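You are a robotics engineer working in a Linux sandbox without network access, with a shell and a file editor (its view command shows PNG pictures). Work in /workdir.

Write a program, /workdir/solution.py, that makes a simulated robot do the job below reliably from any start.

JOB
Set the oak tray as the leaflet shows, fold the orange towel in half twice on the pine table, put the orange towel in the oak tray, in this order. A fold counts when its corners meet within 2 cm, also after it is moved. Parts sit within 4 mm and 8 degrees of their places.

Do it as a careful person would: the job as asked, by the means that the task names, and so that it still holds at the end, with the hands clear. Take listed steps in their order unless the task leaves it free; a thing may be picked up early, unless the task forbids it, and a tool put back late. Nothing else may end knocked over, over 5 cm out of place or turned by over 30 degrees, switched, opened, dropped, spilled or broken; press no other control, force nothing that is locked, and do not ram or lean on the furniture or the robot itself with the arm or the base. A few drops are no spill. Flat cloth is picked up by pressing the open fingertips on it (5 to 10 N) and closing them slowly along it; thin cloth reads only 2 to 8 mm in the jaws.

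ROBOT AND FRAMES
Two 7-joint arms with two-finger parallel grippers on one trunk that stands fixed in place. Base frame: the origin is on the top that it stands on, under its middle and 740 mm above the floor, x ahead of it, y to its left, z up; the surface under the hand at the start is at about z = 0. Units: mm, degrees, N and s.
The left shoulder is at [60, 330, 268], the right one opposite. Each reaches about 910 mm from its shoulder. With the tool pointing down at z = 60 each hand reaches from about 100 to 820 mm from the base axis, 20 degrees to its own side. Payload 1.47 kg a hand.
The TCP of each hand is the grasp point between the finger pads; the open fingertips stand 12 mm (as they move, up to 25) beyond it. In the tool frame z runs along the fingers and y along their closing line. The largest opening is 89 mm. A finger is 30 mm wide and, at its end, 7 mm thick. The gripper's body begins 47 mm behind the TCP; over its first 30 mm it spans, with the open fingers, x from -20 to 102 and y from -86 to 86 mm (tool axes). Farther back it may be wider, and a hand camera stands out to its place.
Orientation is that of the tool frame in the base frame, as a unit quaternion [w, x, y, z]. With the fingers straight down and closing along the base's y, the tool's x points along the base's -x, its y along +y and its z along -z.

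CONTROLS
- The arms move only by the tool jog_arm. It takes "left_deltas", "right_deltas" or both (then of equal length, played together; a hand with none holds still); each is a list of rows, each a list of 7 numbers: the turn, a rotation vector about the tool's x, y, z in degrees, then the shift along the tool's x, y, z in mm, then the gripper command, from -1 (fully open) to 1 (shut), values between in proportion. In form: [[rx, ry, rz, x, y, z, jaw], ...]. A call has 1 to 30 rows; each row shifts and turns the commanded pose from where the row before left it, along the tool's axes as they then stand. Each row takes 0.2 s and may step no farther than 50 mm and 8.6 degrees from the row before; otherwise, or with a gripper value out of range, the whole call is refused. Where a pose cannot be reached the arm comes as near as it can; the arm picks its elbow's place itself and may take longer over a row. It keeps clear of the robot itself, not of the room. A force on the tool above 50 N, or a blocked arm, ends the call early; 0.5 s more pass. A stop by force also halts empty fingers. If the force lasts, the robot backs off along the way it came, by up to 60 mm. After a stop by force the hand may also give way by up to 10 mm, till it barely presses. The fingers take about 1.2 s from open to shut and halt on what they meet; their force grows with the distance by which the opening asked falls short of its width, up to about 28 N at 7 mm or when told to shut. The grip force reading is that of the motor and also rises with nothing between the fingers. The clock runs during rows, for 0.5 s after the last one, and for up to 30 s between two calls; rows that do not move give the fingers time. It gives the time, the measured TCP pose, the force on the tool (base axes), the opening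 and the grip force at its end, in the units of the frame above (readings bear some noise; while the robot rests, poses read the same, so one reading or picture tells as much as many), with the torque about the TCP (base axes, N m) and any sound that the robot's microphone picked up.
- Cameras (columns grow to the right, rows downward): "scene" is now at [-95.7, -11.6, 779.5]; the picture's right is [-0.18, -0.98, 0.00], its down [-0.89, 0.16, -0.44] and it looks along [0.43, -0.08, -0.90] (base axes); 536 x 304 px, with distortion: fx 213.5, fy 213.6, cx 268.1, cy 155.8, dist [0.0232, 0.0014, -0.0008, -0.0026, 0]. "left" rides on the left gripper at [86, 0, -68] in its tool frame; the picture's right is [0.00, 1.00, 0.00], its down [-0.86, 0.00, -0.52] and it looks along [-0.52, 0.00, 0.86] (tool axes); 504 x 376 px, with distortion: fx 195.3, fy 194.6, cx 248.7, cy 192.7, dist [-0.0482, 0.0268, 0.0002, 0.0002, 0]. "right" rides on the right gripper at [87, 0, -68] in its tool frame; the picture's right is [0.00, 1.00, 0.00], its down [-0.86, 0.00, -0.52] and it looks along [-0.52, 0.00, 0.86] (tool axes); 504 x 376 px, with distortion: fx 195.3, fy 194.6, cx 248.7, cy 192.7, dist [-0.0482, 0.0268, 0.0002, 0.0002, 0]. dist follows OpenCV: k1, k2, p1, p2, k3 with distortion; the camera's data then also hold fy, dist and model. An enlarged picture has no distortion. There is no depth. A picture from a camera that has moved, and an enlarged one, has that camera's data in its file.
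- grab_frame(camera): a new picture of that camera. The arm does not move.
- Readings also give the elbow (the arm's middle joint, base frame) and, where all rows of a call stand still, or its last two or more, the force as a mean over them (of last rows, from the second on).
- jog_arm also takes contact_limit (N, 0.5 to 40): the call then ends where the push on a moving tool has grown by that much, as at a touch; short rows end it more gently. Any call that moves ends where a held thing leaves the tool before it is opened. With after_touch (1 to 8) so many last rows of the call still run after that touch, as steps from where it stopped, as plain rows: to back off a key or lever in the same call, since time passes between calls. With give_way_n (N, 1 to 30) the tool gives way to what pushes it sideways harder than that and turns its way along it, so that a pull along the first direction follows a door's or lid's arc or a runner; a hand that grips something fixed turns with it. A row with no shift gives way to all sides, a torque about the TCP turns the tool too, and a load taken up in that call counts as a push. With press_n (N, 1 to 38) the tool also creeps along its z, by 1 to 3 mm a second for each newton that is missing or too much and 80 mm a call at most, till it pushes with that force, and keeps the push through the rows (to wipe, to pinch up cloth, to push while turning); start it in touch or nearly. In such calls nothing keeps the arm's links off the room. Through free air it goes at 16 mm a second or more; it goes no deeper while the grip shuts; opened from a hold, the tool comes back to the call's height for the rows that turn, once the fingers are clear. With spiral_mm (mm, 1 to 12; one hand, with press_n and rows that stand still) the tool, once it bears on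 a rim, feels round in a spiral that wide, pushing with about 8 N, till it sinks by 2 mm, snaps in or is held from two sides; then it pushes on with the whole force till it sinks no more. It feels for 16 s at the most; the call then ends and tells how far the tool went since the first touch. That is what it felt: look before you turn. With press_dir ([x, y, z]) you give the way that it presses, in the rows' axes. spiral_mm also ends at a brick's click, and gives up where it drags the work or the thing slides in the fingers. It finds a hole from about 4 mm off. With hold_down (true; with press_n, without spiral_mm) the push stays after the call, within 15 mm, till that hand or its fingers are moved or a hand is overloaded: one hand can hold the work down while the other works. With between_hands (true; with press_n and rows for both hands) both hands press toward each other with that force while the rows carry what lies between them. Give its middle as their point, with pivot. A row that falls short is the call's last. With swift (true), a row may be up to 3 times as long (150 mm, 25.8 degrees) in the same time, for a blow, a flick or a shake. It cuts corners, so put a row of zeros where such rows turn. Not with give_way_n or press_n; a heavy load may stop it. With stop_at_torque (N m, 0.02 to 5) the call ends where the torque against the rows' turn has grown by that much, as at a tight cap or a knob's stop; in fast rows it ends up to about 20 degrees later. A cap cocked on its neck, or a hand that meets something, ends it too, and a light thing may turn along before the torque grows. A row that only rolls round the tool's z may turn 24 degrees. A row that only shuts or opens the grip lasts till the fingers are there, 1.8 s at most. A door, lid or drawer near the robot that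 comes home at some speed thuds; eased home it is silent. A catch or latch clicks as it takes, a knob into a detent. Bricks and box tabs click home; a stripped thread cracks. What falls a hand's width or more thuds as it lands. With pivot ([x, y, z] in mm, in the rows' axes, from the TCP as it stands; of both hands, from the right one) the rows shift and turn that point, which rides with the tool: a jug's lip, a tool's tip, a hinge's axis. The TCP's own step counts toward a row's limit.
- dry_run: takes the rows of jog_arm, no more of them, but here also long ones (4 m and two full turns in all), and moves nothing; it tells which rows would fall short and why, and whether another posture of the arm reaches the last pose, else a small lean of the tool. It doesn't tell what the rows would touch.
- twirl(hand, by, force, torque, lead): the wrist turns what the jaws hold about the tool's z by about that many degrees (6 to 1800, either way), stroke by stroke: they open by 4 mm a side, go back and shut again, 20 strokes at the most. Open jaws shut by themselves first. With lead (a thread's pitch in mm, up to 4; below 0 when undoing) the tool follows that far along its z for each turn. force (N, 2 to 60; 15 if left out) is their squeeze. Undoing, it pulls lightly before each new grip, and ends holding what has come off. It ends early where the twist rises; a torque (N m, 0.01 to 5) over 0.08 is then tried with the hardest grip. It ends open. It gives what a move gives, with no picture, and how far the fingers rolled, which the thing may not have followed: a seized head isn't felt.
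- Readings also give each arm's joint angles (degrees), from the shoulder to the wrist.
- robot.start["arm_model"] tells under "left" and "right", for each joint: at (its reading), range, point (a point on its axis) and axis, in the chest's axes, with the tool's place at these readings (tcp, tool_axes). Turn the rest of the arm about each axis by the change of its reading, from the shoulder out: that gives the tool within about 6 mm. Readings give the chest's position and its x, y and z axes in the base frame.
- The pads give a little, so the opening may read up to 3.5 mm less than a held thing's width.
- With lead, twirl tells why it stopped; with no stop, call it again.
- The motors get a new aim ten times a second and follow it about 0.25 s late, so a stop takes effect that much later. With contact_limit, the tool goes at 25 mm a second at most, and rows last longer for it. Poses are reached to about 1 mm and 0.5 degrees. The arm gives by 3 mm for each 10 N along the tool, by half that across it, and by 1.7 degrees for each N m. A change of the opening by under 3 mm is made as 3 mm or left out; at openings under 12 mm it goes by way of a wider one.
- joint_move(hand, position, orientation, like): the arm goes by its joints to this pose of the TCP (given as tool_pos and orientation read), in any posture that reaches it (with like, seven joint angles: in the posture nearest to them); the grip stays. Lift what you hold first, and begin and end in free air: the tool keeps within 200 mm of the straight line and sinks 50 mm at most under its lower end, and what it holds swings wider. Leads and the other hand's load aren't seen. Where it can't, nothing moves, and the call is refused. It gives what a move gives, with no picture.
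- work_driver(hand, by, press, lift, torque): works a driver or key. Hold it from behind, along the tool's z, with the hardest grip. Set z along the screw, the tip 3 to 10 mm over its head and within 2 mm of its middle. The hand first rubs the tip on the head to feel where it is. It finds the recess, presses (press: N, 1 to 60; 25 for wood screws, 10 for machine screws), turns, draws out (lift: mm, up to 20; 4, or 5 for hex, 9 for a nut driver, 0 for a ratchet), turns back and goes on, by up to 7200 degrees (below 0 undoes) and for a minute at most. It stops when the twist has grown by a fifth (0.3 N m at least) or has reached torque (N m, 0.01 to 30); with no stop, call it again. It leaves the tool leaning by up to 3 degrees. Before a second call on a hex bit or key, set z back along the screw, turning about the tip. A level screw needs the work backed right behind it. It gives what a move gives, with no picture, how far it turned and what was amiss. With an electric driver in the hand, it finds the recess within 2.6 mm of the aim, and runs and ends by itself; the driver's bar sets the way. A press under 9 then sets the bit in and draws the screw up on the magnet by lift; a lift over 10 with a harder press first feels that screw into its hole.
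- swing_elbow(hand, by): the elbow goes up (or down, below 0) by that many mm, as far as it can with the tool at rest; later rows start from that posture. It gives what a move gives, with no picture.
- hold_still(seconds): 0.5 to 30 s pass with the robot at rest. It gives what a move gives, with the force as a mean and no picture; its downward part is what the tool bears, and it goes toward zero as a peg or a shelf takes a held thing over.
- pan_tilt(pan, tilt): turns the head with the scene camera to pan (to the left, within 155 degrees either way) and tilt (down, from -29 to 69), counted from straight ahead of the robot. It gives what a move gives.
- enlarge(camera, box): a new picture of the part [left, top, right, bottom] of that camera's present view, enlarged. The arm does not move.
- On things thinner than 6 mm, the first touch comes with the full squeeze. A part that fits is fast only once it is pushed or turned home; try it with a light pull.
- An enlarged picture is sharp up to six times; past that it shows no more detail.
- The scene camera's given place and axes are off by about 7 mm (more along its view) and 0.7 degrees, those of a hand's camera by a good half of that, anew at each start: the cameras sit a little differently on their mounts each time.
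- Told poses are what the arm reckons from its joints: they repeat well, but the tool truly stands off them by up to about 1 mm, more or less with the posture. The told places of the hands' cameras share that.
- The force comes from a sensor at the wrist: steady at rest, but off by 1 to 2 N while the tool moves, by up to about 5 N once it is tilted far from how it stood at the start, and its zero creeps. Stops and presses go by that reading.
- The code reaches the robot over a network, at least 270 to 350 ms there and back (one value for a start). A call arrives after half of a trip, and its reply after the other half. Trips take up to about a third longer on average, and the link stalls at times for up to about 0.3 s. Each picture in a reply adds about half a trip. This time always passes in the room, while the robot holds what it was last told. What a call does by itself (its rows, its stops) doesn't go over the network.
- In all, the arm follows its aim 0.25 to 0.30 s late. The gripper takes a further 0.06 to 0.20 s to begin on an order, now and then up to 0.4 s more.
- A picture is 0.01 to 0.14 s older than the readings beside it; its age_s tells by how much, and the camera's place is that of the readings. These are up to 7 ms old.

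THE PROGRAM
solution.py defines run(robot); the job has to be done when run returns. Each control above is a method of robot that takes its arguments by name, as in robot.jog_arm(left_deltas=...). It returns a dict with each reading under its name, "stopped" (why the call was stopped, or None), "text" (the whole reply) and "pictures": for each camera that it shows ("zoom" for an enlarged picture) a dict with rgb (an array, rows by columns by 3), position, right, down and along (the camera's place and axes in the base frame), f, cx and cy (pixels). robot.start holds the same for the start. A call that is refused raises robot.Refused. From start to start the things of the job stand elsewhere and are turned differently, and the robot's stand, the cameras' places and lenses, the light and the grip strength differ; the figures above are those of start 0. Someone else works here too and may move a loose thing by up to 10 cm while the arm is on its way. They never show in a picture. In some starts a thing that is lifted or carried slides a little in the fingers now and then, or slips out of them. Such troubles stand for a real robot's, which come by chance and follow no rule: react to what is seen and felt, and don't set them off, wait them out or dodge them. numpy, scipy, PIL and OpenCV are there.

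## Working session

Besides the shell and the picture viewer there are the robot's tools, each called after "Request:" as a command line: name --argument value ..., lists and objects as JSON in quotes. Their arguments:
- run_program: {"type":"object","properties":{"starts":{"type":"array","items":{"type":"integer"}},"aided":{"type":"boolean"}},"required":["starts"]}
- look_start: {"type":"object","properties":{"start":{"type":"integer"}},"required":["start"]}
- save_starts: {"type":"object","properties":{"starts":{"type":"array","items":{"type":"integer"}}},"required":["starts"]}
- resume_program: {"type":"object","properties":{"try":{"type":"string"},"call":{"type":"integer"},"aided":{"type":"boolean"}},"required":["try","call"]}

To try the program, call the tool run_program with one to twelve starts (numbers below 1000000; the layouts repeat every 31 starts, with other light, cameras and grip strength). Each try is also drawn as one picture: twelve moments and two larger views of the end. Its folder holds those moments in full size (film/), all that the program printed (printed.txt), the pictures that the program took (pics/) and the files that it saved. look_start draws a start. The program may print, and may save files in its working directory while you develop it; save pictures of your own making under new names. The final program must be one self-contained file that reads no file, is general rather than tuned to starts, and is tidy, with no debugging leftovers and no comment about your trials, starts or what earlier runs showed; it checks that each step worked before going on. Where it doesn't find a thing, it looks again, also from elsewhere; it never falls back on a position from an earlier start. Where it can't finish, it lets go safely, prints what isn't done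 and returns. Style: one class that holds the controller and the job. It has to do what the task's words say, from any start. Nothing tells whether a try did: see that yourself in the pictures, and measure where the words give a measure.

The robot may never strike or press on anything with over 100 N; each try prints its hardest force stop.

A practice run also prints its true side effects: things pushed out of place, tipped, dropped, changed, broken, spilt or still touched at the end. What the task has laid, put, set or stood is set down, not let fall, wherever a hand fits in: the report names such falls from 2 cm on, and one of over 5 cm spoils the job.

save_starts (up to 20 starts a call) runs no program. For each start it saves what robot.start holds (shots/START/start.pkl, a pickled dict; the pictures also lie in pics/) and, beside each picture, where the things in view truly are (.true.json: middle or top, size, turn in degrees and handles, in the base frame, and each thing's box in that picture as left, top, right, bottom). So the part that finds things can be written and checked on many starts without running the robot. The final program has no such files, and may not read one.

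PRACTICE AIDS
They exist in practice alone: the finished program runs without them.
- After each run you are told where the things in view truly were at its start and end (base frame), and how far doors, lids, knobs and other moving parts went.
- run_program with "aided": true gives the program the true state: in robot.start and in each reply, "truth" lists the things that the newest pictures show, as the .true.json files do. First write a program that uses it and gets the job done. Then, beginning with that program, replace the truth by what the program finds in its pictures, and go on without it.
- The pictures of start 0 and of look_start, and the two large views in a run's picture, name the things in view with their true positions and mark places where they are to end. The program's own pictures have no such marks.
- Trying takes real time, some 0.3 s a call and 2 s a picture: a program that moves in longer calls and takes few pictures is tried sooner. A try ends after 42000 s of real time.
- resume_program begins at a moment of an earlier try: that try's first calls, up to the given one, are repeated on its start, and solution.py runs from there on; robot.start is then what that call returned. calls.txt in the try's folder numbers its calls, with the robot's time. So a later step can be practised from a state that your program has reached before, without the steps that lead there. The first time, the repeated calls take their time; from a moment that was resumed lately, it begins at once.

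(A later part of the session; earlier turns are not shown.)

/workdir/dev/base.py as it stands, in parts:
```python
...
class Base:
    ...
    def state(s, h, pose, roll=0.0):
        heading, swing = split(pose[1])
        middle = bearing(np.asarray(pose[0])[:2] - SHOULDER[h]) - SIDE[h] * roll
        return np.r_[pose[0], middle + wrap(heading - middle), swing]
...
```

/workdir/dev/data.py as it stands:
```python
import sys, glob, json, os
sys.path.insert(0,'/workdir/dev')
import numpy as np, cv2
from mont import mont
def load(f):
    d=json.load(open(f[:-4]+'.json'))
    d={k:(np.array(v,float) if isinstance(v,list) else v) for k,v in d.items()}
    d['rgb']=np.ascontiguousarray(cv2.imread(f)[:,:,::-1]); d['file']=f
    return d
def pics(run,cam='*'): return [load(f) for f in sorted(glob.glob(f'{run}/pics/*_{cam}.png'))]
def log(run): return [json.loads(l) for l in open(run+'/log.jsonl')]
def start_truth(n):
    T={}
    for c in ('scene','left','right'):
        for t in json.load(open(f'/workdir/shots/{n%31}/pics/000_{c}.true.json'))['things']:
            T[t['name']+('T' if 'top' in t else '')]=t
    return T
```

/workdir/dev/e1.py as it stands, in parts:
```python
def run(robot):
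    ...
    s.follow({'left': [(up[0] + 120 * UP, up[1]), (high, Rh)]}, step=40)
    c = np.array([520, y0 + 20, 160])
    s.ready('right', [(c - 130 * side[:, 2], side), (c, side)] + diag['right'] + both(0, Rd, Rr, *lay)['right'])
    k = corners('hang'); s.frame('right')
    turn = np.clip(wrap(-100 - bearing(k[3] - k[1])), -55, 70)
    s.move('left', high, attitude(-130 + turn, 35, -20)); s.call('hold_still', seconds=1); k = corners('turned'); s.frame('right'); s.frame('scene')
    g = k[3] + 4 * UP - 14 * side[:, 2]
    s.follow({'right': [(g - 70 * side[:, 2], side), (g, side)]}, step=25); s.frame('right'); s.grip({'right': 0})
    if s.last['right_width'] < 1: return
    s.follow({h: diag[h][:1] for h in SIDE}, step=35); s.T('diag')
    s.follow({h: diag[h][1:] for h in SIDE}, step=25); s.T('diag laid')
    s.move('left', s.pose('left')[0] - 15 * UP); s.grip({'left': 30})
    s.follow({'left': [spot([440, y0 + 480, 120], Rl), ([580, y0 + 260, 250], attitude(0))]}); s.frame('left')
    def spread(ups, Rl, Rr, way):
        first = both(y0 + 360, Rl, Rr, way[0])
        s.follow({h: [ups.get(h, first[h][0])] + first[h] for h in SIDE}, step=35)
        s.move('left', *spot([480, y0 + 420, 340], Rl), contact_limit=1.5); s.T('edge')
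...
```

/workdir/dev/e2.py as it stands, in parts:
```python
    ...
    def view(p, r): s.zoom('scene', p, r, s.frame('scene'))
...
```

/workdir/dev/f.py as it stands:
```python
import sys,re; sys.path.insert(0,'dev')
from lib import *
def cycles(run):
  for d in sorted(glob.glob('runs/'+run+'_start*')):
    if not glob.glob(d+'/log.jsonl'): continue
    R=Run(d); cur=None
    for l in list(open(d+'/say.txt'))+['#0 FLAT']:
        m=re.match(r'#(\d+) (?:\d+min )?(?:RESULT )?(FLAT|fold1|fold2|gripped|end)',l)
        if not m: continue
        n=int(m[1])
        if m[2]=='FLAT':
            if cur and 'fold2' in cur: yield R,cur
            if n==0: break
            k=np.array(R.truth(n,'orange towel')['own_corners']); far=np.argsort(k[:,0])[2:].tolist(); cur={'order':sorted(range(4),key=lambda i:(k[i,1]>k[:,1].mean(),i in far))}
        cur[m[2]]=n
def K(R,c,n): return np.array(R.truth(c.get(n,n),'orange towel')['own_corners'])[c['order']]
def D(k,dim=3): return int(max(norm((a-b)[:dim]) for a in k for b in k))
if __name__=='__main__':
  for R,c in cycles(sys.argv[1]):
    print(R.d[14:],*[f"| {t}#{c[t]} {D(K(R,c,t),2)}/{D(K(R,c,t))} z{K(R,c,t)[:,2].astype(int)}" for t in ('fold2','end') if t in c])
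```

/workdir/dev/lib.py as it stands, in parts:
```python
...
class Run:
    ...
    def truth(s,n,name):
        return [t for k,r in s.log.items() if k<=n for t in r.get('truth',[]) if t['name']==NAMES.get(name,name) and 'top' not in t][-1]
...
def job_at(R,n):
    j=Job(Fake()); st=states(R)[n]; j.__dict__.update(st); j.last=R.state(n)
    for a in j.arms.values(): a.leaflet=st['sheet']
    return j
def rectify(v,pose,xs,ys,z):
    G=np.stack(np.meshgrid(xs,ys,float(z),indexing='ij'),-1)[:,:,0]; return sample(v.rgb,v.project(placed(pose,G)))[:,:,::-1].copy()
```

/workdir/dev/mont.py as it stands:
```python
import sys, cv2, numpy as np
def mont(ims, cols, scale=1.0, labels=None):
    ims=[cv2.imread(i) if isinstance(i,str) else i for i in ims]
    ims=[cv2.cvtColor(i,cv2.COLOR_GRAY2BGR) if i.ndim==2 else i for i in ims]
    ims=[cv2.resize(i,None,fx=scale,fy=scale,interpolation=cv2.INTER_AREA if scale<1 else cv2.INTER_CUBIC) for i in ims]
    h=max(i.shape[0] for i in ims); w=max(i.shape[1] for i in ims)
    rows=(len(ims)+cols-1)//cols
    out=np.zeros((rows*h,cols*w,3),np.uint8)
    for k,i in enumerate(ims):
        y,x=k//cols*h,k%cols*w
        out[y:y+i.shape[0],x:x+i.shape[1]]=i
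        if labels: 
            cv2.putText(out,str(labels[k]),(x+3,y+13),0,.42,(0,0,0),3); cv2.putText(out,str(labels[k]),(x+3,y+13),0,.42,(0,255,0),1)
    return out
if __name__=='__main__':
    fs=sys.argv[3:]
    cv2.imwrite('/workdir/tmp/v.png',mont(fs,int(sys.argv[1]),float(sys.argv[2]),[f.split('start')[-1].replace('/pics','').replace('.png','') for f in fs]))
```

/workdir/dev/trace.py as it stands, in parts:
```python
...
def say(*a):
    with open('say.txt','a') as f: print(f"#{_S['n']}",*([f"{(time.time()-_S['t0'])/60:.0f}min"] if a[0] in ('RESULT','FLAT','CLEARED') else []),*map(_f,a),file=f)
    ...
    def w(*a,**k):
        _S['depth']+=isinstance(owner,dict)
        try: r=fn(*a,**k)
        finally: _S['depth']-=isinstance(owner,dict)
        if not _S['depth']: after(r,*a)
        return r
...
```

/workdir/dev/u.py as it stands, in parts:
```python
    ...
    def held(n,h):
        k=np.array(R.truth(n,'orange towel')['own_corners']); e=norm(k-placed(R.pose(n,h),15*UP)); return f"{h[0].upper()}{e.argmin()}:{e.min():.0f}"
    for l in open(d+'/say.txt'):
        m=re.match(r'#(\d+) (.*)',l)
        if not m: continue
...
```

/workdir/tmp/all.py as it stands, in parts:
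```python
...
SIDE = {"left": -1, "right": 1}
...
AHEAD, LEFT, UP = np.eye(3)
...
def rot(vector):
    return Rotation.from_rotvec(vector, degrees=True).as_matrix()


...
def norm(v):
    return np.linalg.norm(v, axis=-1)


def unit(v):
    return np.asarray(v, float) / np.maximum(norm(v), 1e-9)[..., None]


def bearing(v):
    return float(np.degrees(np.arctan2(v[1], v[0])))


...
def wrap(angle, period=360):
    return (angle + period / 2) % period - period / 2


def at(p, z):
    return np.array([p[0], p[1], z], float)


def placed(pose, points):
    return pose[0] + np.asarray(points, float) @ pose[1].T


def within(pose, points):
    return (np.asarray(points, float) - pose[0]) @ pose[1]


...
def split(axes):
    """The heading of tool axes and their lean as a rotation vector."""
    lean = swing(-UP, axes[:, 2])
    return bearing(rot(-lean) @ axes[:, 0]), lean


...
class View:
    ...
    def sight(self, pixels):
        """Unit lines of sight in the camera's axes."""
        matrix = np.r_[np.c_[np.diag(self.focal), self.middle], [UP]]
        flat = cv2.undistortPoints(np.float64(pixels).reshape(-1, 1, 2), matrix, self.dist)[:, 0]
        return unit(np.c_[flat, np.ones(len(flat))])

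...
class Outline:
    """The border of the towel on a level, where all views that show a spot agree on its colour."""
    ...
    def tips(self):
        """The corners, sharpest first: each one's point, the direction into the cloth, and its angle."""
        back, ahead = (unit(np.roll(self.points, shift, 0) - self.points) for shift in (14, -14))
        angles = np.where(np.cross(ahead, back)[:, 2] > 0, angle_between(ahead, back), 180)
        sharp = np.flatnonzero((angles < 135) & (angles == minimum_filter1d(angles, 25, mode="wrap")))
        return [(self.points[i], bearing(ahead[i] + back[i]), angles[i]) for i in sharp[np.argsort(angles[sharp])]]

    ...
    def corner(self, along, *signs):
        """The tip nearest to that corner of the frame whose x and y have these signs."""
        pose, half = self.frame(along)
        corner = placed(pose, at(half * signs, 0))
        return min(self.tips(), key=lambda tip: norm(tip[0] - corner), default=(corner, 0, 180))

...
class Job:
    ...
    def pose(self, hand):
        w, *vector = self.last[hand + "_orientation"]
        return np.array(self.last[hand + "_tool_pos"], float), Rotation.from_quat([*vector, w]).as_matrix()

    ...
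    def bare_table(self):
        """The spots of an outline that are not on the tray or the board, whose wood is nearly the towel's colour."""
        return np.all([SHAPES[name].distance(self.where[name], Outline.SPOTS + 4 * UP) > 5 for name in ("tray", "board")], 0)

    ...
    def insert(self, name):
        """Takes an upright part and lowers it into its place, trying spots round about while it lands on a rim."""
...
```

```bash
cd /workdir; cat > tmp/a1.py <<'E'
import sys; sys.path.insert(0,'dev')
from f import *
out=[]
for R,c in cycles('081'):
    j=job_at(R,c['fold1']); ns=[n for n in R.files if c['FLAT']<n<=c['fold1']]; bare=j.bare_table(); row={'d':R.d[14:]+'#%d'%c['FLAT']}; s=''
    for n in ns[:2]:
        h=R.log[n]['camera']; held=placed(R.pose(n,h),25*UP); tips=[t[0]-held for t in Outline([R.view(n)],8,bare).tips()]
        tr=min(tips,key=lambda t:norm(t-[135,-15*SIDE[h],0]))[0]; i=[0,1] if h=='right' else [2,3]
        s+=f" {h[0]} est {tr:.0f} true {(K(R,c,n)[i,0]-held[0]).round()} final {(K(R,c,'fold1')[i,0]-(j.edge+27-tr)).round()}"
    o=Outline([R.view(n) for n in ns[2:4]],8,bare); k=K(R,c,'fold1')
    e=[(o.corner(90,sd,-1)[0]-k[i].mean(0))[:2].round() for sd,i in ((1,[2,3]),(-1,[0,1]))]
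    k2=K(R,c,'fold2'); rel=lambda k:np.r_[(k[2:].mean(0)-k[:2].mean(0))[:2],(k[1]-k[0])[:2],(k[3]-k[2])[:2]].round().astype(int)
    s+=f" vis L{e[0]} R{e[1]} len {k[2:,1].mean()-k[:2,1].mean():.0f} slid {(k2[:2]-k[:2]).mean(0)[:2].round()} f2 {rel(k2)}"
    if 'end' in c:
        al=split(R.pose(c['end']-5,'right')[1])[0]; y=bearing(j.where['tray'][1][:,0]); al=y+180*(abs(wrap(al-20-y))>90); s+=f" end {rel(K(R,c,'end')@rot(UP*al))} {wrap(al):.0f}"
    print(row['d'],re.sub(r'\.(?=[ \]])|(?<=\[) +','',s).replace('   ',' ').replace('  ',' '))
E
python3 tmp/a1.py
```

```text
101#314  l est 128 true [120 124] final [118 123] r est 125 true [118 120] final [119 118] vis L[-3 -2] R[-9 1] len 396 slid [-3 -2] f2 [-7 -5 -1 -1 5 -17]
105#203  l est 126 true [120 121] final [120 121] r est 125 true [120 122] final [119 120] vis L[-1 0] R[-7 2] len 396 slid [-2 -2] f2 [-2 -4 1 -1 -4 -19] end [-2 -3 2 -2 -5 -18] -91
105#413  l est 132 true [120 121] final [120 120] r est 125 true [117 120] final [118 122] vis L[-0 2] R[-1 4] len 396 slid [-0 -0] f2 [-20 -2 3 1 -4 -14] end [-20 -1 0 0 -5 -13] -91
110#187  l est 134 true [120 123] final [120 121] r est 129 true [121 123] final [121 122] vis L[3 6] R[-2 2] len 396 slid [-1 -0] f2 [-13 4 1 -1 1 -14] end [-11 7 -2 -2 -2 -15] -89
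115#400  l est 132 true [119 122] final [121 123] r est 125 true [120 121] final [118 119] vis L[0 3] R[-5 2] len 397 slid [-2 -1] f2 [-7 0 0 -1 8 -12] end [-12 4 -4 -2 7 -12] 89
115#578  l est 130 true [117 122] final [118 123] r est 122 true [118 123] final [113 118] vis L[3 3] R[-7 1] len 396 slid [0 -1] f2 [-12 -5 4 -1 4 -13] end [-21 -3 -3 0 3 -16] 89
116#184  l est 138 true [119 123] final [119 121] r est 123 true [114 117] final [112 116] vis L[4 6] R[-3 0] len 395 slid [-2 -3] f2 [-19 1 3 -2 1 -12] end [-21 4 -1 -5 -2 -13] -83
116#416  l est 127 true [119 123] final [117 122] r est 121 true [112 117] final [109 114] vis L[-4 -1] R[-5 0] len 395 slid [0 -0] f2 [-9 -6 5 -2 7 -15] end [-13 -7 1 -4 4 -15] -83
93#384  l est 128 true [120 124] final [121 124] r est 133 true [119 121] final [119 121] vis L[-3 1] R[0 -2] len 396 slid [-6 -6] f2 [3 -4 2 -2 2 -15] end [5 -9 0 -3 1 -14] -97
94#150  l est 130 true [120 123] final [118 122] r est 126 true [117 120] final [115 119] vis L[1 1] R[-7 -1] len 396 slid [0 -1] f2 [-17 -6 4 -2 2 -16] end [-20 -6 3 -3 0 -15] 7
94#316  l est 137 true [119 120] final [121 121] r est 124 true [116 120] final [116 120] vis L[3 9] R[-2 5] len 394 slid [-2 -2] f2 [-22 10 4 3 1 -16] end [-25 7 0 -4 -7 -17] 7
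94#515  l est 123 true [120 123] final [121 121] r est 134 true [120 121] final [119 121] vis L[-6 -2] R[2 -3] len 395 slid [0 -1] f2 [0 -13 2 2 -3 -20]
96#146  l est 132 true [120 123] final [118 123] r est 117 true [112 116] final [109 113] vis L[1 3] R[-11 2] len 396 slid [2 -0] f2 [-20 -4 4 -1 4 -16] end [-22 -6 5 -5 3 -16] -2
96#355  l est 118 true [115 121] final [109 112] r est 117 true [113 117] final [110 115] vis L[-12 2] R[-11 3] len 392 slid [3 -0] f2 [-12 -9 5 3 6 -23] end [-11 -15 8 -7 7 -18] -2
98#195  l est 137 true [118 122] final [119 121] r est 128 true [121 123] final [120 122] vis L[3 7] R[-4 0] len 396 slid [-1 -1] f2 [-21 8 2 0 -4 -13] end [-24 10 -1 -2 -8 -14] -91
98#398  l est 122 true [121 123] final [120 119] r est 123 true [115 121] final [110 116] vis L[-13 3] R[-8 -1] len 395 slid [1 0] f2 [2 0 8 1 1 -16] end [-4 1 3 -2 -2 -15] -91
```

```bash
cd /workdir; sed -n '1,125p' src/1_vision.py
```

```text
# ---------------------------------------------------------------- the things of the job

class Shape:
    """A rigid thing: convex pieces, its colour as a streak in chroma, the ways it can lie, and rims of hollows."""

    def __init__(self, pieces, colour, stances, rims=(), round_=False, hollow=True):
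        self.pieces, self.points = pieces, np.concatenate(pieces)
        self.colour, self.rims, self.round = colour, rims, round_
        self.stances, self.hollow = stances, hollow

    def rest_height(self, axes):
        return -(self.points @ axes[2]).min()

    def distance(self, pose, points):
        """How far points are from the thing's bounding cylinder or box; below zero inside."""
        low, high = self.points.min(0), self.points.max(0)
        local = within(pose, points) - (low + high) / 2
        beyond = abs(local) - (high - low) / 2
        if self.round:
            beyond = np.stack([norm(local[..., :2]) - high[0], beyond[..., 2]], -1)
        return norm(np.maximum(beyond, 0)) + np.minimum(beyond.max(-1), 0)

    def outline(self, pose, eye, count):
        """Points on the visible edges, their outward normals across the line of sight, and which are rims."""
        look = unit(pose[0] - eye)
        across = np.linalg.svd(look[None])[2][1:]

        def flat(points):
            return np.float32((points - eye) @ across.T / ((points - eye) @ look)[:, None])

        pieces = [placed(pose, piece) for piece in self.pieces]
        hulls = [piece[cv2.convexHull(flat(piece), returnPoints=False)[:, 0]] for piece in pieces]
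        loops = hulls + [placed(pose, rim) for rim in self.rims if look @ pose[1][:, 2] < -0.2]
        lengths = [norm(np.roll(loop, 1, 0) - loop).sum() for loop in loops]
        found = []
        for i, loop in enumerate(loops):
            points, tangents = along_loop(loop, max(8, round(count * lengths[i] / sum(lengths))))
            normals = unit(np.cross(tangents, points - eye))
            normals *= np.sign((normals * (points - points.mean(0))).sum())
            for point, normal, q in zip(points, normals, flat(points).tolist()):
                if i >= len(hulls) or all(cv2.pointPolygonTest(flat(h), q, False) < 0 for h in hulls if h is not loop):
                    found.append((point, normal, i >= len(hulls)))
        return [np.array(column) for column in zip(*found)]


def stack(*rings):
    return np.concatenate([ring(*r) for r in rings])


def box(*spans):
    return np.array(list(itertools.product(*spans)), float)


def turned(step, span=360, tipped=(0, 0, 0)):
    return [rot(UP * yaw) @ rot(tipped) for yaw in range(0, span, step)]


def bottle(colour):
    body, cap = stack((-36, 13), (-34, 14.5), (16.5, 14.5), (22, 9.5)), stack((23, 11.2), (34.5, 11.2), (36, 9.5))
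    return Shape([body, cap], colour, turned(360) + turned(20, tipped=90 * LEFT), round_=True)


WELLS = {"yellow": (92, 107, 15.7), "pink": (92, 68, 15.7), "teal": (92, 29, 15.7), "crock": (92, -20, 24),
         "dish": (92, -92.5, 28, 39, 0.1)}
TRAY_FLOOR, WELL_TOP, TRAY_RIM, BAY_MIDDLE = 6, 18, 24, (-37, 0, 0)
WHITE = [(-0.01, -0.02), (0.05, 0.08), 0.05]
SHAPES = {
    "yellow": bottle([(0.03, 0.5), (0.2, 1.0), 0.06]),
    "pink": bottle([(0.12, -0.02), (0.42, 0.06), 0.07]),
    "teal": bottle([(-0.3, 0.02), (-0.7, 0.05), 0.09]),
    "crock": Shape([stack((-23, 21), (-13, 22.5), (12, 22.5), (23, 20))], [(-0.15, -0.18), (0.25, -0.4), 0.09],
                   turned(360) + turned(30, tipped=90 * LEFT), [ring(22, 15.5)], round_=True),
    "cork": Shape([stack((-2.5, 19), (8, 19), (10.5, 17)), stack((-10.5, 14), (-2.5, 15))],
                  [(0.15, 0.38), (0.35, 0.66), 0.05], turned(360), [ring(9, 18.2)], round_=True, hollow=False),
    "dish": Shape([stack((-12, 25.5, 36, 7.5), (11, 27, 38, 8), (12, 26, 37, 7))], WHITE, turned(12, 180),
                  [ring(12, 23, 34, 3)]),
    "soap": Shape([stack((-11, 14, 25, 3), (-6, 17, 28, 6.5), (6, 17, 28, 6.5), (11, 14, 25, 3))],
                  [(-0.03, 0.3), (-0.06, 0.7), 0.05], turned(15, 180) + turned(15, 180, 90 * LEFT)),
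    "tray": Shape([box((-135, 53), (-140, 140), (0, TRAY_RIM)), box((53, 135), (-140, 140), (0, WELL_TOP))],
                  [(0.18, 0.33), (0.36, 0.52), 0.07], turned(3),
                  [ring(WELL_TOP, *well[2:]) + at(well, 0) for well in WELLS.values()]
                  + [np.array([(x, y * side, z) for side in (1, -1)
                               for x, y, z in ((53, 131, WELL_TOP), (53, 131, TRAY_RIM), (-126, 131, TRAY_RIM))[::side]])]),
    "board": Shape([box((-42.5, 42.5), (-220, 220), (0, 8))], [(0.22, 0.2), (0.42, 0.42), 0.05], turned(2, 180)),
    "leaflet": Shape([np.r_[box([94], (-210, 210), [2]), box([-51], (-210, 210), [265])]], WHITE,
                     [rot(UP * yaw) for yaw in range(-12, 13, 2)]),
}
PITCH = 4
GRID = np.stack(np.meshgrid(np.arange(100, 780, PITCH), np.arange(-660, 600, PITCH), 0.0, indexing="ij"), -1)[:, :, 0]
PARTS = ("yellow", "pink", "teal", "crock", "cork", "dish", "soap")
BRIGHT_PARTS = ("yellow", "pink", "teal", "crock", "soap")


# ---------------------------------------------------------------- vision

class View:
    """A picture with its camera, corrected by the camera's offset on its mount."""

    def __init__(self, picture, mount, hidden=()):
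        self.told = np.array(picture["position"]), np.c_[picture["right"], picture["down"], picture["along"]]
        self.focal = np.array([picture["f"], picture.get("fy", picture["f"])])
        self.middle = np.array([picture["cx"], picture["cy"]])
        self.dist = np.array(picture.get("dist", np.zeros(5)), float)
        self.rgb = np.ascontiguousarray(picture["rgb"])
        self.lab = cv2.cvtColor(cv2.GaussianBlur(np.float32(self.rgb) / 255, (0, 0), 0.6), cv2.COLOR_RGB2Lab)
        self.lab[..., 0] *= 0.7
        self.chroma = -np.diff(np.log(np.float32(self.rgb) + 8))
        self.likenesses = {}
        self.remount(mount)
        self.clear = np.ones(self.rgb.shape[:2], np.uint8)
        for piece in hidden:
            self.hide(piece)

    def remount(self, mount):
        self.pose = compose(self.told, (mount[:3], rot(mount[3:])))

    def hide(self, piece):
        """Marks what a convex piece covers as not seen."""
        piece = piece[within(self.pose, piece)[:, 2] > 5]
        if len(piece) > 2:
            hull = cv2.convexHull(np.int32(self.project(piece)))
            cv2.fillConvexPoly(self.clear, hull, 0)
            cv2.polylines(self.clear, [hull], True, 0, int(self.focal[0] / 20))
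```

```bash
cd /workdir; sed -n '125,333p' src/1_vision.py
```

```text
            cv2.polylines(self.clear, [hull], True, 0, int(self.focal[0] / 20))

    def project(self, points):
        local = within(self.pose, points)
        x, y = np.moveaxis(np.clip(local[..., :2] / np.maximum(local[..., 2:], 1), -2, 2), -1, 0)
        k1, k2, p1, p2, k3 = self.dist
        r2 = x * x + y * y
        gain = 1 + r2 * (k1 + r2 * (k2 + r2 * k3)) + 2 * (p1 * y + p2 * x)
        return np.stack([x * gain + p2 * r2, y * gain + p1 * r2], -1) * self.focal + self.middle

    def sight(self, pixels):
        """Unit lines of sight in the camera's axes."""
        matrix = np.r_[np.c_[np.diag(self.focal), self.middle], [UP]]
        flat = cv2.undistortPoints(np.float64(pixels).reshape(-1, 1, 2), matrix, self.dist)[:, 0]
        return unit(np.c_[flat, np.ones(len(flat))])

    def likeness(self, colour):
        key = str(colour)
        if key not in self.likenesses:
            offset, streak = self.chroma - np.float32(colour[0]), np.float32(colour[1]) - np.float32(colour[0])
            off = norm(offset - np.clip(offset @ streak / (streak @ streak), 0, 1)[..., None] * streak)
            self.likenesses[key] = np.float32(1 / (1 + (off / colour[2] / 1.3) ** 4))
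        return self.likenesses[key]

    def redness(self):
        """Red over green, allowing for the way the camera bleaches bright colours."""
        red, green, _ = cv2.split(cv2.GaussianBlur(np.float32(self.rgb), (0, 0), 0.6))
        return np.log((red + 20) / (green + 20)) / (1 - (red / 310) ** 2)


def sample(image, pixels):
    return cv2.remap(image, np.float32(pixels), None, cv2.INTER_LINEAR)


def calibrate(views):
    """The mount offset of a hand camera that makes matched features of its views agree."""
    sift = cv2.SIFT_create(1500, contrastThreshold=0.015, enable_precise_upscale=True)
    features, pairs = [], []
    for view in views:
        keys, codes = sift.detectAndCompute(cv2.cvtColor(view.rgb, cv2.COLOR_RGB2GRAY), view.clear)
        features.append((view.told, view.sight([key.pt for key in keys]), codes))
    for (first, a, a_codes), (second, b, b_codes) in itertools.combinations(features, 2):
        good = [m for m, n in cv2.BFMatcher().knnMatch(a_codes, b_codes, k=2) if m.distance < 0.8 * n.distance]
        if good and norm(first[0] - second[0]) > 40:
            pairs.append((first, second, a[[m.queryIdx for m in good]], b[[m.trainIdx for m in good]]))

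    def misses(mount):
        out, turn = [], rot(mount[3:])
        for first, second, a, b in pairs:
            a, b = a @ (first[1] @ turn).T, b @ (second[1] @ turn).T
            base = placed(first, mount[:3]) - placed(second, mount[:3])
            out.append((np.cross(base, a) * b).sum(1) / np.hypot(norm(np.cross(base, a)), norm(np.cross(base, b))))
        return np.concatenate(out) * views[0].focal[0]

    mount = np.zeros(6)
    for gate, scale in ((10, 2), (3, 0.5), (1.2, 0.3)):
        kept = abs(misses(mount)) < gate
        mount = least_squares(lambda m: np.r_[misses(m)[kept], m[:3] / 13, m[3:] / 1.3], mount,
                              loss="cauchy", f_scale=scale).x
    return mount


def agreement(shape, views, pose, shifts, turns, slack, count):
    """How well the shape's edges match the views, from 0 to 1, for each of many small changes of a pose."""
    total, weight = 0, 0
    for view in views:
        points, normals, rim = shape.outline(pose, view.pose[0], count)
        outward = view.project(points + normals) - view.project(points)
        pixels = view.project(pose[0] + shifts[:, None] + (points - pose[0]) @ turns.transpose(0, 2, 1))
        inner, outer = pixels - max(slack, 2.5) * outward, pixels + max(slack, 2.5) * outward
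        step = sample(view.lab, pixels + slack * outward) - sample(view.lab, pixels - slack * outward)
        like = view.likeness(shape.colour)
        inside, outside = sample(like, inner), sample(like, outer)
        contrast = np.where(rim, np.maximum(step[..., 0] * (1 if shape.hollow else -1), 0), norm(step))
        colour = np.where(rim, 0.3 + 0.7 * outside, (0.3 + 0.7 * inside) * (1 - 0.6 * outside))
        seen = sample(view.clear, inner) & sample(view.clear, outer)
        total = total + (seen * colour * contrast / (contrast + 6)).mean(1)
        weight = weight + seen.mean(1)
    return total / np.maximum(weight, (0.7 if shape.points.max() < 50 else 0.3) * min(len(views), 3))


def refine(shape, views, pose, shift, turn, frame=np.eye(3), rounds=12):
    """Anneals a pose within the given spreads along and about the axes of `frame`; gives its score and itself."""
    random, count = np.random.default_rng(0), 90 + 30 * len(shape.rims)
    for scale in np.geomspace(1, 0.1, rounds):
        steps = random.normal(size=(160, 6)) * scale * np.r_[shift, turn]
        shifts, turns = steps[:, :3] @ frame.T, steps[:, 3:] @ frame.T
        if shape.round:
            turns -= np.outer(turns @ pose[1][:, 2], pose[1][:, 2])
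        scores = agreement(shape, views, pose, shifts, rot(turns), max(0.7, scale * max(shift)), count)
        best = np.argsort(-scores)[:8]
        pose = pose[0] + shifts[best].mean(0), rot(turns[best].mean(0)) @ pose[1]
    return agreement(shape, views, pose, np.zeros((1, 3)), np.eye(3)[None], 1.5, count)[0], pose


def settle(name, views, pose, spread):
    """Refines a pose that may be about `spread` mm off; gives its score and itself."""
    shape = SHAPES[name]
    if name not in PARTS:
        return refine(shape, views, pose, [spread, spread, 3 * (name == "tray")], [0, 0, spread / 3])
    lying = abs(pose[1][2, 2]) < 0.5
    level = rot(swing(pose[1][:, 2], at(pose[1][:, 2], 0) if lying else UP)) @ pose[1]
    flat = refine(shape, views, (pose[0], level), [spread] * 3, [0, 0, 2 * spread])
    tilted = refine(shape, views, flat[1], [2] * 3, [8] * 3)
    return tilted if tilted[0] > flat[0] + 0.04 else flat


def colour_vote(colour, views, points):
    """The share of the views that show the colour at each point."""
    pixels = [view.project(points) for view in views]
    seen = [sample(view.clear, px) for view, px in zip(views, pixels)]
    likes = [sample(view.likeness(colour), px) for view, px in zip(views, pixels)]
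    return np.float32((np.array(likes) * seen).sum(0) / (np.sum(seen, 0) + 0.5))


def blur(image, spread):
    return cv2.GaussianBlur(image, (0, 0), spread)


def expanse(colour, views):
    """The spots of the grid in or beside a patch of the colour that is larger than any of the parts."""
    _, labels, stats, _ = cv2.connectedComponentsWithStats(np.uint8(colour_vote(colour, views, GRID + 20 * UP) > 0.45))
    return cv2.dilate(np.uint8((stats[labels, cv2.CC_STAT_AREA] * PITCH ** 2 > 9000) & (labels > 0)), None, iterations=4)


def part_guesses(shape, views):
    """For each way a small part can lie: the height of its middle, and how much each spot looks like a blob of it."""
    votes = {}
    for axes in shape.stances:
        height = round(shape.rest_height(axes) + 5)
        if height not in votes:
            vote = colour_vote(shape.colour, views, GRID + height * UP)
            votes[height] = blur(vote, 2) - 0.7 * blur(vote, 8)
        yield axes, height, votes[height]


def edge_guesses(shape, views):
    """For each turn of a large thing: how well its low edges line up with those seen, at each spot."""
    points, normals, _ = shape.outline((np.zeros(3), np.eye(3)), 1e4 * UP, 500)
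    points, normals = points[points[:, 2] < 30], normals[points[:, 2] < 30]
    edges, seen = 0, 0.5
    for view in views:
        pixels = view.project(GRID + np.median(points[:, 2]) * UP)
        clear = cv2.erode(sample(view.clear, pixels), None)
        dx, dy = np.gradient(sample(blur(view.lab, 1), pixels), axis=(0, 1))
        doubled = ((dx + 1j * dy) ** 2).sum(-1)
        edges, seen = edges + clear * doubled / (abs(doubled) + 6), seen + clear
    for axes in shape.stances:
        template = np.zeros((131, 131), complex)
        cells = np.int32(np.round(points @ axes[:2].T / PITCH)) + 65
        np.add.at(template, tuple(cells.T), (normals @ axes[:2].T @ [1, 1j]) ** 2)
        yield axes, 0, correlate(edges / seen, template, "same").real


def search(name, views, allowed):
    """The best match of a thing among the allowed spots of the grid: its score and pose."""
    shape, small = SHAPES[name], name in PARTS
    too_large = expanse(shape.colour, views) * (name in BRIGHT_PARTS)
    guesses, found = [], []
    for axes, height, vote in (part_guesses if small else edge_guesses)(shape, views):
        vote = (vote * (1 - 0.7 * too_large))[allowed]
        best = np.argsort(-vote)[:400 if small else 60]
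        guesses.append((vote[best[0]], GRID[allowed][best] + height * UP, axes))

    def merit(score, pose):
        afloat = abs(pose[0][2] - shape.rest_height(pose[1]) - 25) > 33
        return score - 0.2 * afloat - 0.2 * too_large.flat[norm(GRID - at(pose[0], 0)).argmin()]

    for _, spots, axes in sorted(guesses, key=lambda guess: -guess[0])[:24]:
        while len(spots):
            near = norm(spots - spots[0]) < 60
            scores = agreement(shape, views, (spots[0], axes), spots[near] - spots[0], np.eye(3)[None], 3,
                               32 if small else 100)
            pose = spots[near][scores.argmax()], axes
            found.append((merit(scores.max(), pose), pose))
            spots = spots[~near]
    shortlist = []
    for _, pose in sorted(found, key=lambda match: -match[0]):
        if len(shortlist) < 6 and sum(norm(pose[0] - listed[0]) < 40 for listed in shortlist) < (2 if small else 3):
            shortlist.append(pose)
    best = max((settle(name, views, pose, 4) for pose in shortlist), key=lambda match: merit(*match))
    return merit(*best), best[1]


def locate(name, views, expected, allowed):
    """The match of a thing at its expected pose, unless there is a clearly better one nearby."""
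    score, pose = settle(name, views, expected, 4)
    if score < 0.55:
        nearby = search(name, views, allowed & (norm(GRID - at(expected[0], 0)) < 110))
        if nearby[0] > score + 0.08 * (score > 0.3):
            return nearby
    return score, pose


def fit_wells(view, pose, wells, height_free):
    """The tray's pose that lays the rims of these wells on the steps in brightness of one view."""
    loops = [along_loop(ring(WELL_TOP, *well[2:]) + at(well, 0), 3 * round(well[2])) for well in wells]
    points, tangents = map(np.concatenate, zip(*loops))
    normals, spread = np.cross(tangents, UP), np.array([3, 3, 3 * height_free, 0.5])
    random, best, middle = np.random.default_rng(0), np.zeros(4), points.mean(0)
    for scale in np.geomspace(1, 0.06, 16):
        trials = best + random.normal(size=(300, 4)) * scale * spread
        sides = [view.project(placed(pose, (points - middle + side * max(0.8, 2 * scale) * normals)
                                     @ rot(np.outer(-trials[:, 3], UP)) + middle + trials[:, None, :3])) for side in (1, -1)]
        step = sample(view.lab, sides[0])[..., 0] - sample(view.lab, sides[1])[..., 0]
        scores = (sample(view.clear, sides[0]) * sample(view.clear, sides[1]) * step / (abs(step) + 8)).sum(1)
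        best = trials[np.argsort(-scores)[:12]].mean(0)
    turn = rot(UP * best[3])
    return compose(pose, (best[:3] + middle - turn @ middle, turn))
```

```bash
cd /workdir; cat > tmp/c1.py <<'E'
import sys; sys.path.insert(0,'dev')
from lib import *
def pairs_of(views):
    sift = cv2.SIFT_create(1500, contrastThreshold=0.015, enable_precise_upscale=True)
    features, pairs = [], []
    for view in views:
        keys, codes = sift.detectAndCompute(cv2.cvtColor(view.rgb, cv2.COLOR_RGB2GRAY), view.clear)
        features.append((view.told, view.sight([key.pt for key in keys]), codes))
    for (first, a, a_codes), (second, b, b_codes) in itertools.combinations(features, 2):
        good = [m for m, n in cv2.BFMatcher().knnMatch(a_codes, b_codes, k=2) if m.distance < 0.8 * n.distance]
        if good and norm(first[0] - second[0]) > 40:
            pairs.append((first, second, a[[m.queryIdx for m in good]], b[[m.trainIdx for m in good]]))
    return pairs
def pts(pairs,m):
    out=[]
    for f,s,a,b in pairs:
        t=rot(m[3:]); a,b=a@(f[1]@t).T,b@(s[1]@t).T; p,q=placed(f,m[:3]),placed(s,m[:3]); n=np.cross(a,b)
        P=p+a*((np.cross(q-p,b)*n).sum(1)/(n*n).sum(1))[:,None]; out.append(P[(abs(unit(n)@(q-p))<1.5)&(norm(n)>.2)])
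    return np.concatenate(out)
if __name__=='__main__':
  for d in sorted(glob.glob('runs/081*'))[:6]:
    R=Run(d)
    if max(R.log)<50: continue
    for h in SIDE:
        ns=[n for n in R.files if n<26 and R.log[n]['camera']==h][:8]; P=pairs_of([R.view(n) for n in ns]); m=np.array(R.log[max(R.log)]['mount'][h])
        p=pts(P,m); print(d[14:],h[0],m,np.histogram(p[:,2],np.arange(-15,32,2))[0])
E
python3 tmp/c1.py
```

```text
Traceback (most recent call last):
  File "/workdir/tmp/c1.py", line 25, in <module>
    ns=[n for n in R.files if n<26 and R.log[n]['camera']==h][:8]; P=pairs_of([R.view(n) for n in ns]); m=np.array(R.log[max(R.log)]['mount'][h])
                                                                               ~~~~~~^^^
  File "/workdir/dev/lib.py", line 31, in view
    return View(load(s.files[n]),m,[placed(s.pose(n,c),k) for k in hand_pieces(s.state(n)[c+'_width'])] if c!='scene' else [])
                                                                               ~~~~~~~^^^
  File "/workdir/dev/lib.py", line 26, in state
    def state(s,n): return [r for k,r in s.log.items() if k<=n and 'left_tool_pos' in r][-1]
                           ~~~~~~~~~~~~~~~~~~~~~~~~~~~~~~~~~~~~~~~~~~~~~~~~~~~~~~~~~~~~~^^^^
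IndexError: list index out of range
```

```bash
cd /workdir; sed -i 's/if n<26 and R.log\[n\]\[.camera.\]==h\]\[:8\]/if 2<n<26 and R.log[n]["camera"]==h][:7]/' tmp/c1.py; python3 tmp/c1.py
```

```text
101 l [ 1.7  0.2 -5.8 -0.7 -0.2 -0.3] [0 0 0 1 0 3 1 9 4 4 1 2 3 2 3 1 1 2 3 0 3 1 1]
101 r [-0.6  0.2 -7.  -0.3 -0.2  0.8] [0 0 0 0 0 0 0 1 1 3 2 2 3 5 6 4 9 6 6 8 4 9 4]
105 l [-0.7  2.8  2.5 -0.1  0.3 -0.1] [ 1  0  0  2  6 10  9 14  5  2  2  2  4  2  3  0  2  0  2  0  4  5  0]
105 r [-2.   0.3  2.5 -0.3 -0.1 -0.3] [0 0 0 1 0 1 2 5 7 6 5 7 9 5 6 6 6 9 6 8 4 2 4]
110 l [-2.7 -4.8 -2.9  0.   0.1  0.1] [ 0  0  1  1  0  2 13 16 16  9  5  2  5  3  3  1  3  1  2  3  3  3  1]
110 r [-3.5  0.3  4.2 -0.4 -0.2 -0.1] [ 0  0  0  2  2  1  3  1  4  4  1  8  6 10  4  6  1  4  5  0  3  3  3]
115 l [ 0.1 -4.5  1.3  0.   0.1  0.4] [ 1  0  0  3  1 13  6  8 13  8  3  7  3  2  1  1  2  6  0  3  3  1  2]
115 r [ 0.7  5.2  1.1  0.6 -0.   0.2] [ 0  0  0  1  1  0  0  1  2  7  5  4  8 12  5 12  5  9  5  2  3  3  1]
116 l [ 0.5 -2.5  0.1  0.4  0.6  0.2] [ 0  2  1  2  1  5  6 10  3  6  3  1  0  2  1  0  1  0  0  3  2  0  2]
116 r [-5.4  1.2 -2.6 -0.3 -0.4  0.1] [ 0  2  0  2  0  3  1  4  2  5  6 11  5  3  5  7 16 10 11  9 12  7  7]
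120 l [ 0.   1.8  7.9 -0.3  0.6  0.5] [0 0 5 0 0 4 7 9 9 6 8 2 2 2 3 2 4 4 3 6 2 1 2]
120 r [-7.   1.3 -1.7 -0.1  0.2 -0.1] [ 0  0  0  0  0  0  0  2  4  5  3  6  5  9  8 14  9  8  3  2  3  2  0]
```

```bash
cd /workdir; python3 dev/mont.py 2 1 runs/081_start96/c375.jpg runs/081_start98/c418.jpg runs/081_start116/c436.jpg runs/081_start94/c337.jpg runs/081_start96/c391.jpg runs/081_start94/c353.jpg; python3 - <<'E'
import sys; sys.path.insert(0,'dev')
from lib import *
R=Run('081_start96'); ns=[n for n in R.files if n<=375][-2:]; print([(R.view(n).pose[0]) for n in ns])
a=np.hstack([R.view(n).rgb[:,:,::-1] for n in ns]); b=cv2.imread('tmp/v.png'); b=cv2.resize(b,(a.shape[1],b.shape[0]*a.shape[1]//b.shape[1])); cv2.imwrite('tmp/v.png',np.vstack([a,b]))
E
```

```text
[array([630.3, 108.9, 371.7]), array([651.8, 327.2, 368.6])]
```

View /workdir/tmp/v.png

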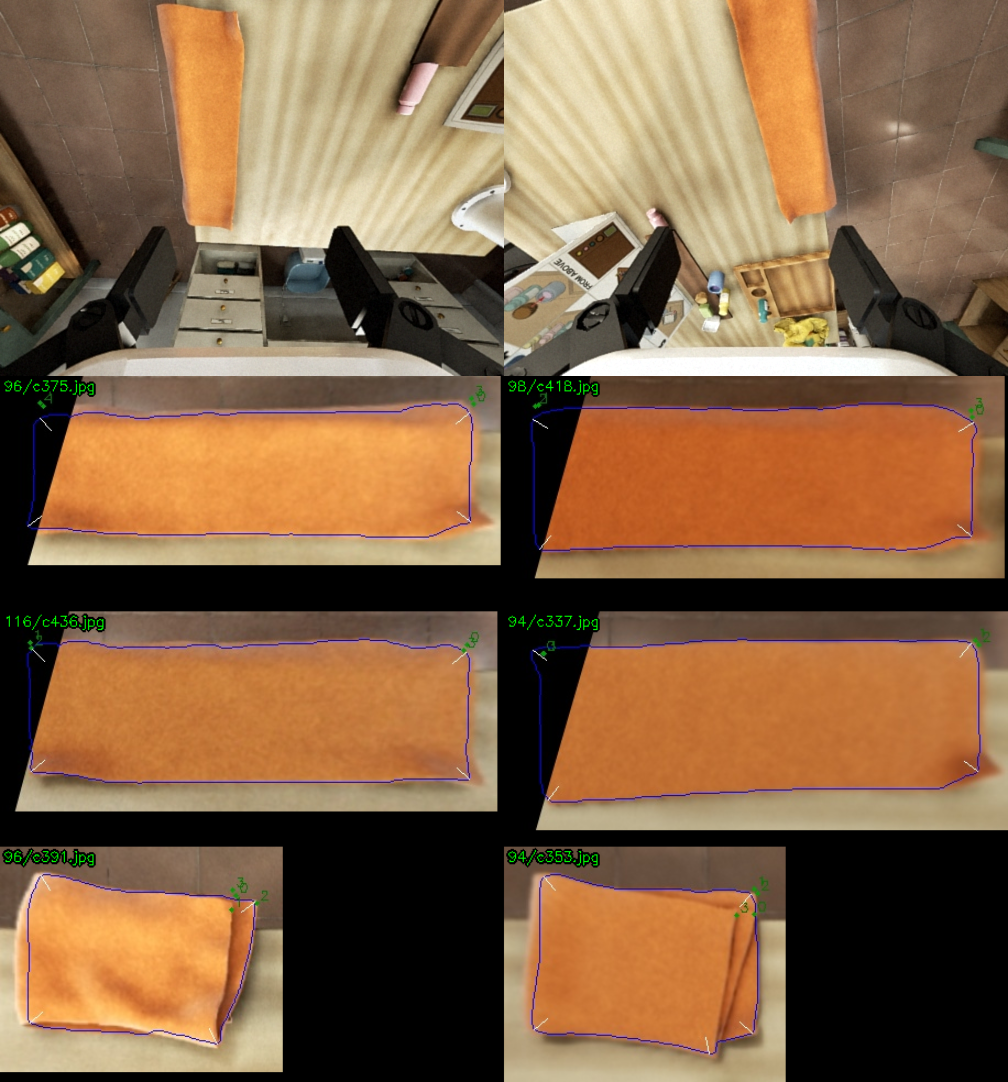

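```bash
cd /workdir; cat > tmp/a2.py <<'E'
import sys; sys.path.insert(0,'dev')
from f import *
A=[]
for R,c in cycles('081'):
    ns=[n for n in range(c['FLAT']+12,c['fold1']) if R.log[n]['call']=='jog_arm' and R.log[n]['left_width']<10]; n=ns[-1]
    L,Rr=(placed(R.pose(n,h),25*UP) for h in SIDE); k=K(R,c,'fold1'); l,r=k[2:].mean(0),k[:2].mean(0)
    g=[n for n in range(c['fold1'],c['fold2']) if R.log[n]['call']=='jog_arm' and R.log[n]['left_width']<10]
    G,E=(placed(R.pose(n,'left'),25*UP) for n in (g[0],g[-1])); kg=within(R.pose(g[0],'left'),K(R,c,g[0]+1)[2:]).mean(0); k2=K(R,c,'fold2')
    A.append(np.r_[L[1]-Rr[1],(l+r-L-Rr)[1]/2,l[0]-L[0],r[0]-Rr[0],(l-G)[:2],kg[::2],(k2[2:].mean(0)-E)[:2],(k2[:2].mean(0)-r)[:2],(E-r)[1]])
A=np.array(A); print('span mid trailL trailR c-G(x,y) tool(x,z) land-E(x,y) slid(x,y) E-r'); print(A.round().astype(int)); print(A.mean(0)); print(A.std(0))
for name,y in (('x',A[:,8]-A[:,10]),('y',A[:,9]-A[:,11])):
  for cols in ([4,5],[6,7]):
    X=np.c_[A[:,cols],np.ones(len(A))]; w=np.linalg.lstsq(X,y)[0]; print(name,cols,w.round(2).tolist(),(y-X@w).std().round(1))
E
python3 tmp/a2.py
```

```text
span mid trailL trailR c-G(x,y) tool(x,z) land-E(x,y) slid(x,y) E-r
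[[368   2 121 118   7  38   1  -2  14 -42  -3  -2  34]
 [368   1 120 119   9  37   0   0  22 -41  -2  -2  34]
 [369   3 120 120   2  35 -12  -1   7 -39   0   0  36]
 [367   3 120 122   1  30  -9   6  10 -30  -1   0  34]
 [365   1 121 119   5  34   1   4  16 -36  -2  -1  35]
 [372   2 120 116   5  34   1   2  12 -39   0  -1  33]
 [367   7 119 112  -3  31 -17   5   1 -35  -2  -3  33]
 [367   4 119 112   8  37   4   2  12 -40   0   0  33]
 [366  -1 123 119   9  37  -3  -2  15 -40  -6  -6  31]
 [363   2 120 118   4  36   1   1   5 -40   0  -1  33]
 [372   7 121 119  -2  29 -13   6   1 -30  -2  -2  38]
 [367  -3 121 120  13  39   2  -4  17 -44   0  -1  30]
 [369   5 120 111   3  34   1   4   7 -39   2   0  34]
 [368   0 110 113   8  36  -3  23  16 -46   3   0  36]
 [370   6 121 120  -2  29 -16   6   2 -27  -1  -1  33]
 [372   3 119 112  12  34   9   8  24 -31   1   0  31]]
[368.    2.6 119.7 116.9   4.8  34.4  -3.3   3.5  11.4 -37.3  -0.8  -1.4  33.6]
[2.4 2.7 2.6 3.5 4.7 3.2 7.4 6.  6.9 5.2 2.  1.3 1.9]
x [4, 5] [1.77, -0.85, 32.81] 3.4
x [6, 7] [0.65, -0.11, 14.62] 5.1
y [4, 5] [0.44, -1.95, 29.06] 2.6
y [6, 7] [-0.37, -0.04, -36.92] 4.5
```

```bash
cd /workdir; cat > dev/pk.py <<'E'
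import sys; sys.path.insert(0,'dev')
from f import *
ims=[]; tag=sys.argv[2]
for R,c in cycles(sys.argv[1]):
    if tag not in c: continue
    k=K(R,c,tag); al=0
    if tag=='end':
        j=job_at(R,c[tag]); n=max(n for n in range(c['gripped'],c['end']) if R.state(n)['right_width']<14); al=split(R.pose(n,'right')[1])[0]; y=bearing(j.where['tray'][1][:,0]); al=y+180*(abs(wrap(al-20-y))>90)
    pose=(at(k[0],0),rot(UP*al)); vs=[R.view(n) for n in [n for n in R.files if n<=c[tag]][-2:]]; v=min(vs,key=lambda v:within(pose,v.pose[0])[1])
    im=rectify(v,pose,np.arange(35,-175,-1.),np.arange(225,-25,-1.),12+6*(tag=='end'))
    for p in within(pose,k): cv2.circle(im,(int(225-p[1]),int(35-p[0])),1,(255,0,0),-1)
    cv2.putText(im,f"{R.d[14:]}#{c[tag]} {D(k,2)}",(3,12),0,.45,(0,255,0),1); ims.append(im)
ims=ims[:int(sys.argv[3]) if len(sys.argv)>3 else 99]; ims+=[ims[0]*0]*(-len(ims)%4); cv2.imwrite('tmp/v.png',np.vstack([np.hstack(ims[i:i+4]) for i in range(0,len(ims),4)]))
E
python3 dev/pk.py 081 end
```

```text
(no output)
```

View /workdir/tmp/v.png

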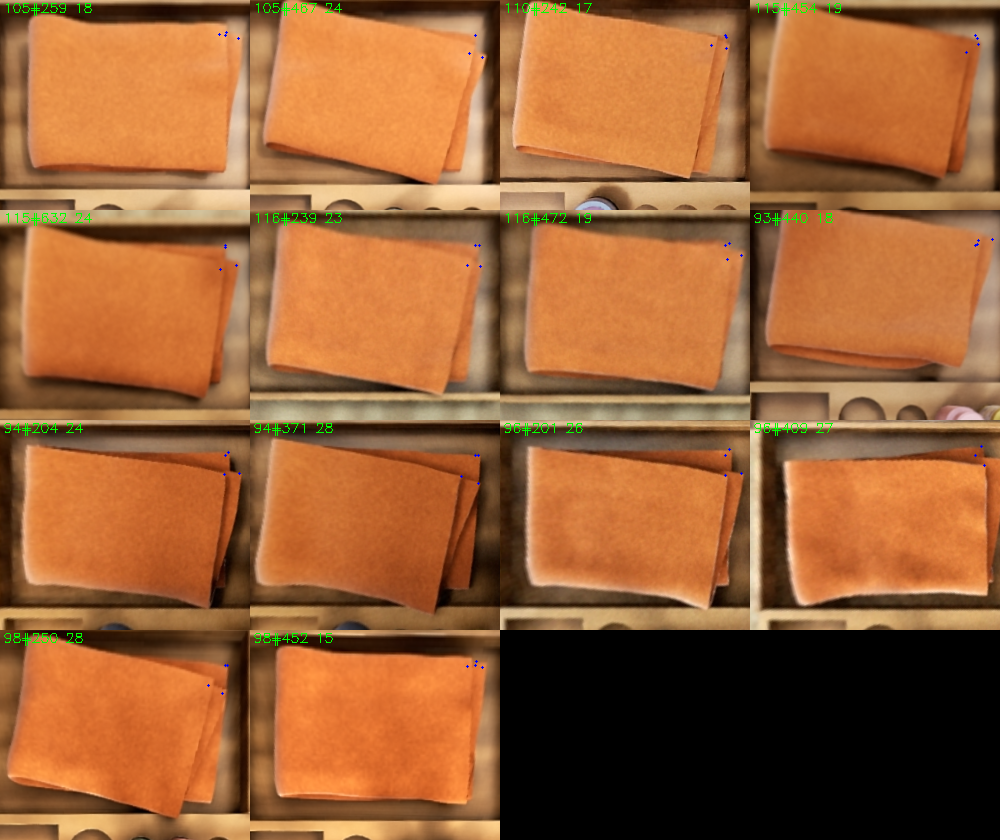

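```bash
cd /workdir; cat > dev/dg.py <<'E'
import sys,re; sys.path.insert(0,'dev')
from lib import *
def attempts(run):
  for d in sorted(glob.glob('runs/'+run+'_start*')):
    R=Run(d); cur=None
    for l in open(d+'/say.txt'):
        m=re.match(r'#(\d+) (.*)',l)
        if not m: continue
        n,t=int(m[1]),m[2]
        if 'caught' in t: cur=dict(c=n,span=int(t.split()[2]),msg='')
        elif cur and 'SETBACK' in t: cur['msg']+=t.split()[-1]
        elif cur and t.startswith('outline'):
            if R.pose(n,'left')[0][2]>270:
                cur['a']=int(t.split()[1]); cur['e']=n
                if 'd' in cur: yield R,cur
                cur=None
            else:
                cur['d']=n; cur['back']=R.pose(n,'right')[0][0]<560; k=np.array(R.truth(cur['c'],'orange towel')['own_corners'])
                for h in SIDE: e=norm(k-placed(R.pose(cur['c'],h),15*UP)); cur[h]=(int(e.argmin()),int(e.min()))
if __name__=='__main__':
  ims=[]
  for R,c in attempts(sys.argv[1]):
    k=np.array(R.truth(c['d'],'orange towel')['own_corners']); r=c['right'][0]; k=k[[r,r^1,r^2,r^3]]
    if not eval(sys.argv[2]): continue
    v=R.view([n for n in R.files if n<=c['d']][-1]); vs=[R.view(n) for n in [n for n in R.files if n<=c['d']][-2:]]; v=max(vs,key=lambda v:v.pose[0][1]); y0=R.pose(c['d'],'right')[0][1]
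    im=rectify(v,(np.zeros(3),np.eye(3)),np.arange(770,390,-2.),np.arange(y0+490,y0-10,-2.),6)
    for p,nm in zip(k,'CDAB'): q=(int((y0+490-p[1])/2),int((770-p[0])/2)); cv2.circle(im,q,2,(255,0,0),-1); cv2.putText(im,nm+str(int(p[2])),q,0,.35,(255,0,0),1)
    cv2.putText(im,f"{R.d[14:]}#{c['d']} L{c['left']} R{c['right'][1]} {c['msg']} a{c['a']}".replace(', ',':'),(2,11),0,.38,(0,255,0),1); ims.append(im)
  print(len(ims)); ims=ims[:20]; ims+=[ims[0]*0]*(-len(ims)%4); cv2.imwrite('tmp/v.png',np.vstack([np.hstack(ims[i:i+4]) for i in range(0,len(ims),4)]))
E
python3 dev/dg.py 081 "c['a']<900"; python3 - <<'E'
import sys; sys.path.insert(0,'dev')
from dg import *
import collections
C=collections.defaultdict(list)
for R,c in attempts('081'): C[(c['left'][0]%2,bool(c['back']))].append(f"{c['a']}{c['msg'][:1]}")
for k,v in C.items(): print(k,*v)
E
```

```text
30
(1, False) 388o 1022 607s 1050 1070 1030 1061 1010 616s 1055 1043 630s 1071 1048 1070 464e 1075 380o 595s 701 531 638s 475 1057 370o 1038 1085 1079 491 1069 617s 672s
(0, False) 529s 1065 1046 1034 767 785s 1079 682 1063 1062 1064 545 1070 387s 1088
(1, True) 443 550s 256o 865 686s 426 445 941
(0, True) 387s 429s 1079Traceback (most recent call last):
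  File "/workdir/dev/dg.py", line 29, in <module>
    print(len(ims)); ims=ims[:20]; ims+=[ims[0]*0]*(-len(ims)%4); cv2.imwrite('tmp/v.png',np.vstack([np.hstack(ims[i:i+4]) for i in range(0,len(ims),4)]))
                                                                                          ~~~~~~~~~^^^^^^^^^^^^^^^^^^^^^^^^^^^^^^^^^^^^^^^^^^^^^^^^^^^^^^
    return _nx.concatenate(arrs, 0, dtype=dtype, casting=casting)
           ~~~~~~~~~~~~~~~^^^^^^^^^^^^^^^^^^^^^^^^^^^^^^^^^^^^^^^
ValueError: all the input array dimensions except for the concatenation axis must match exactly, but along dimension 1, the array at index 0 has size 1001 and the array at index 1 has size 1000
```

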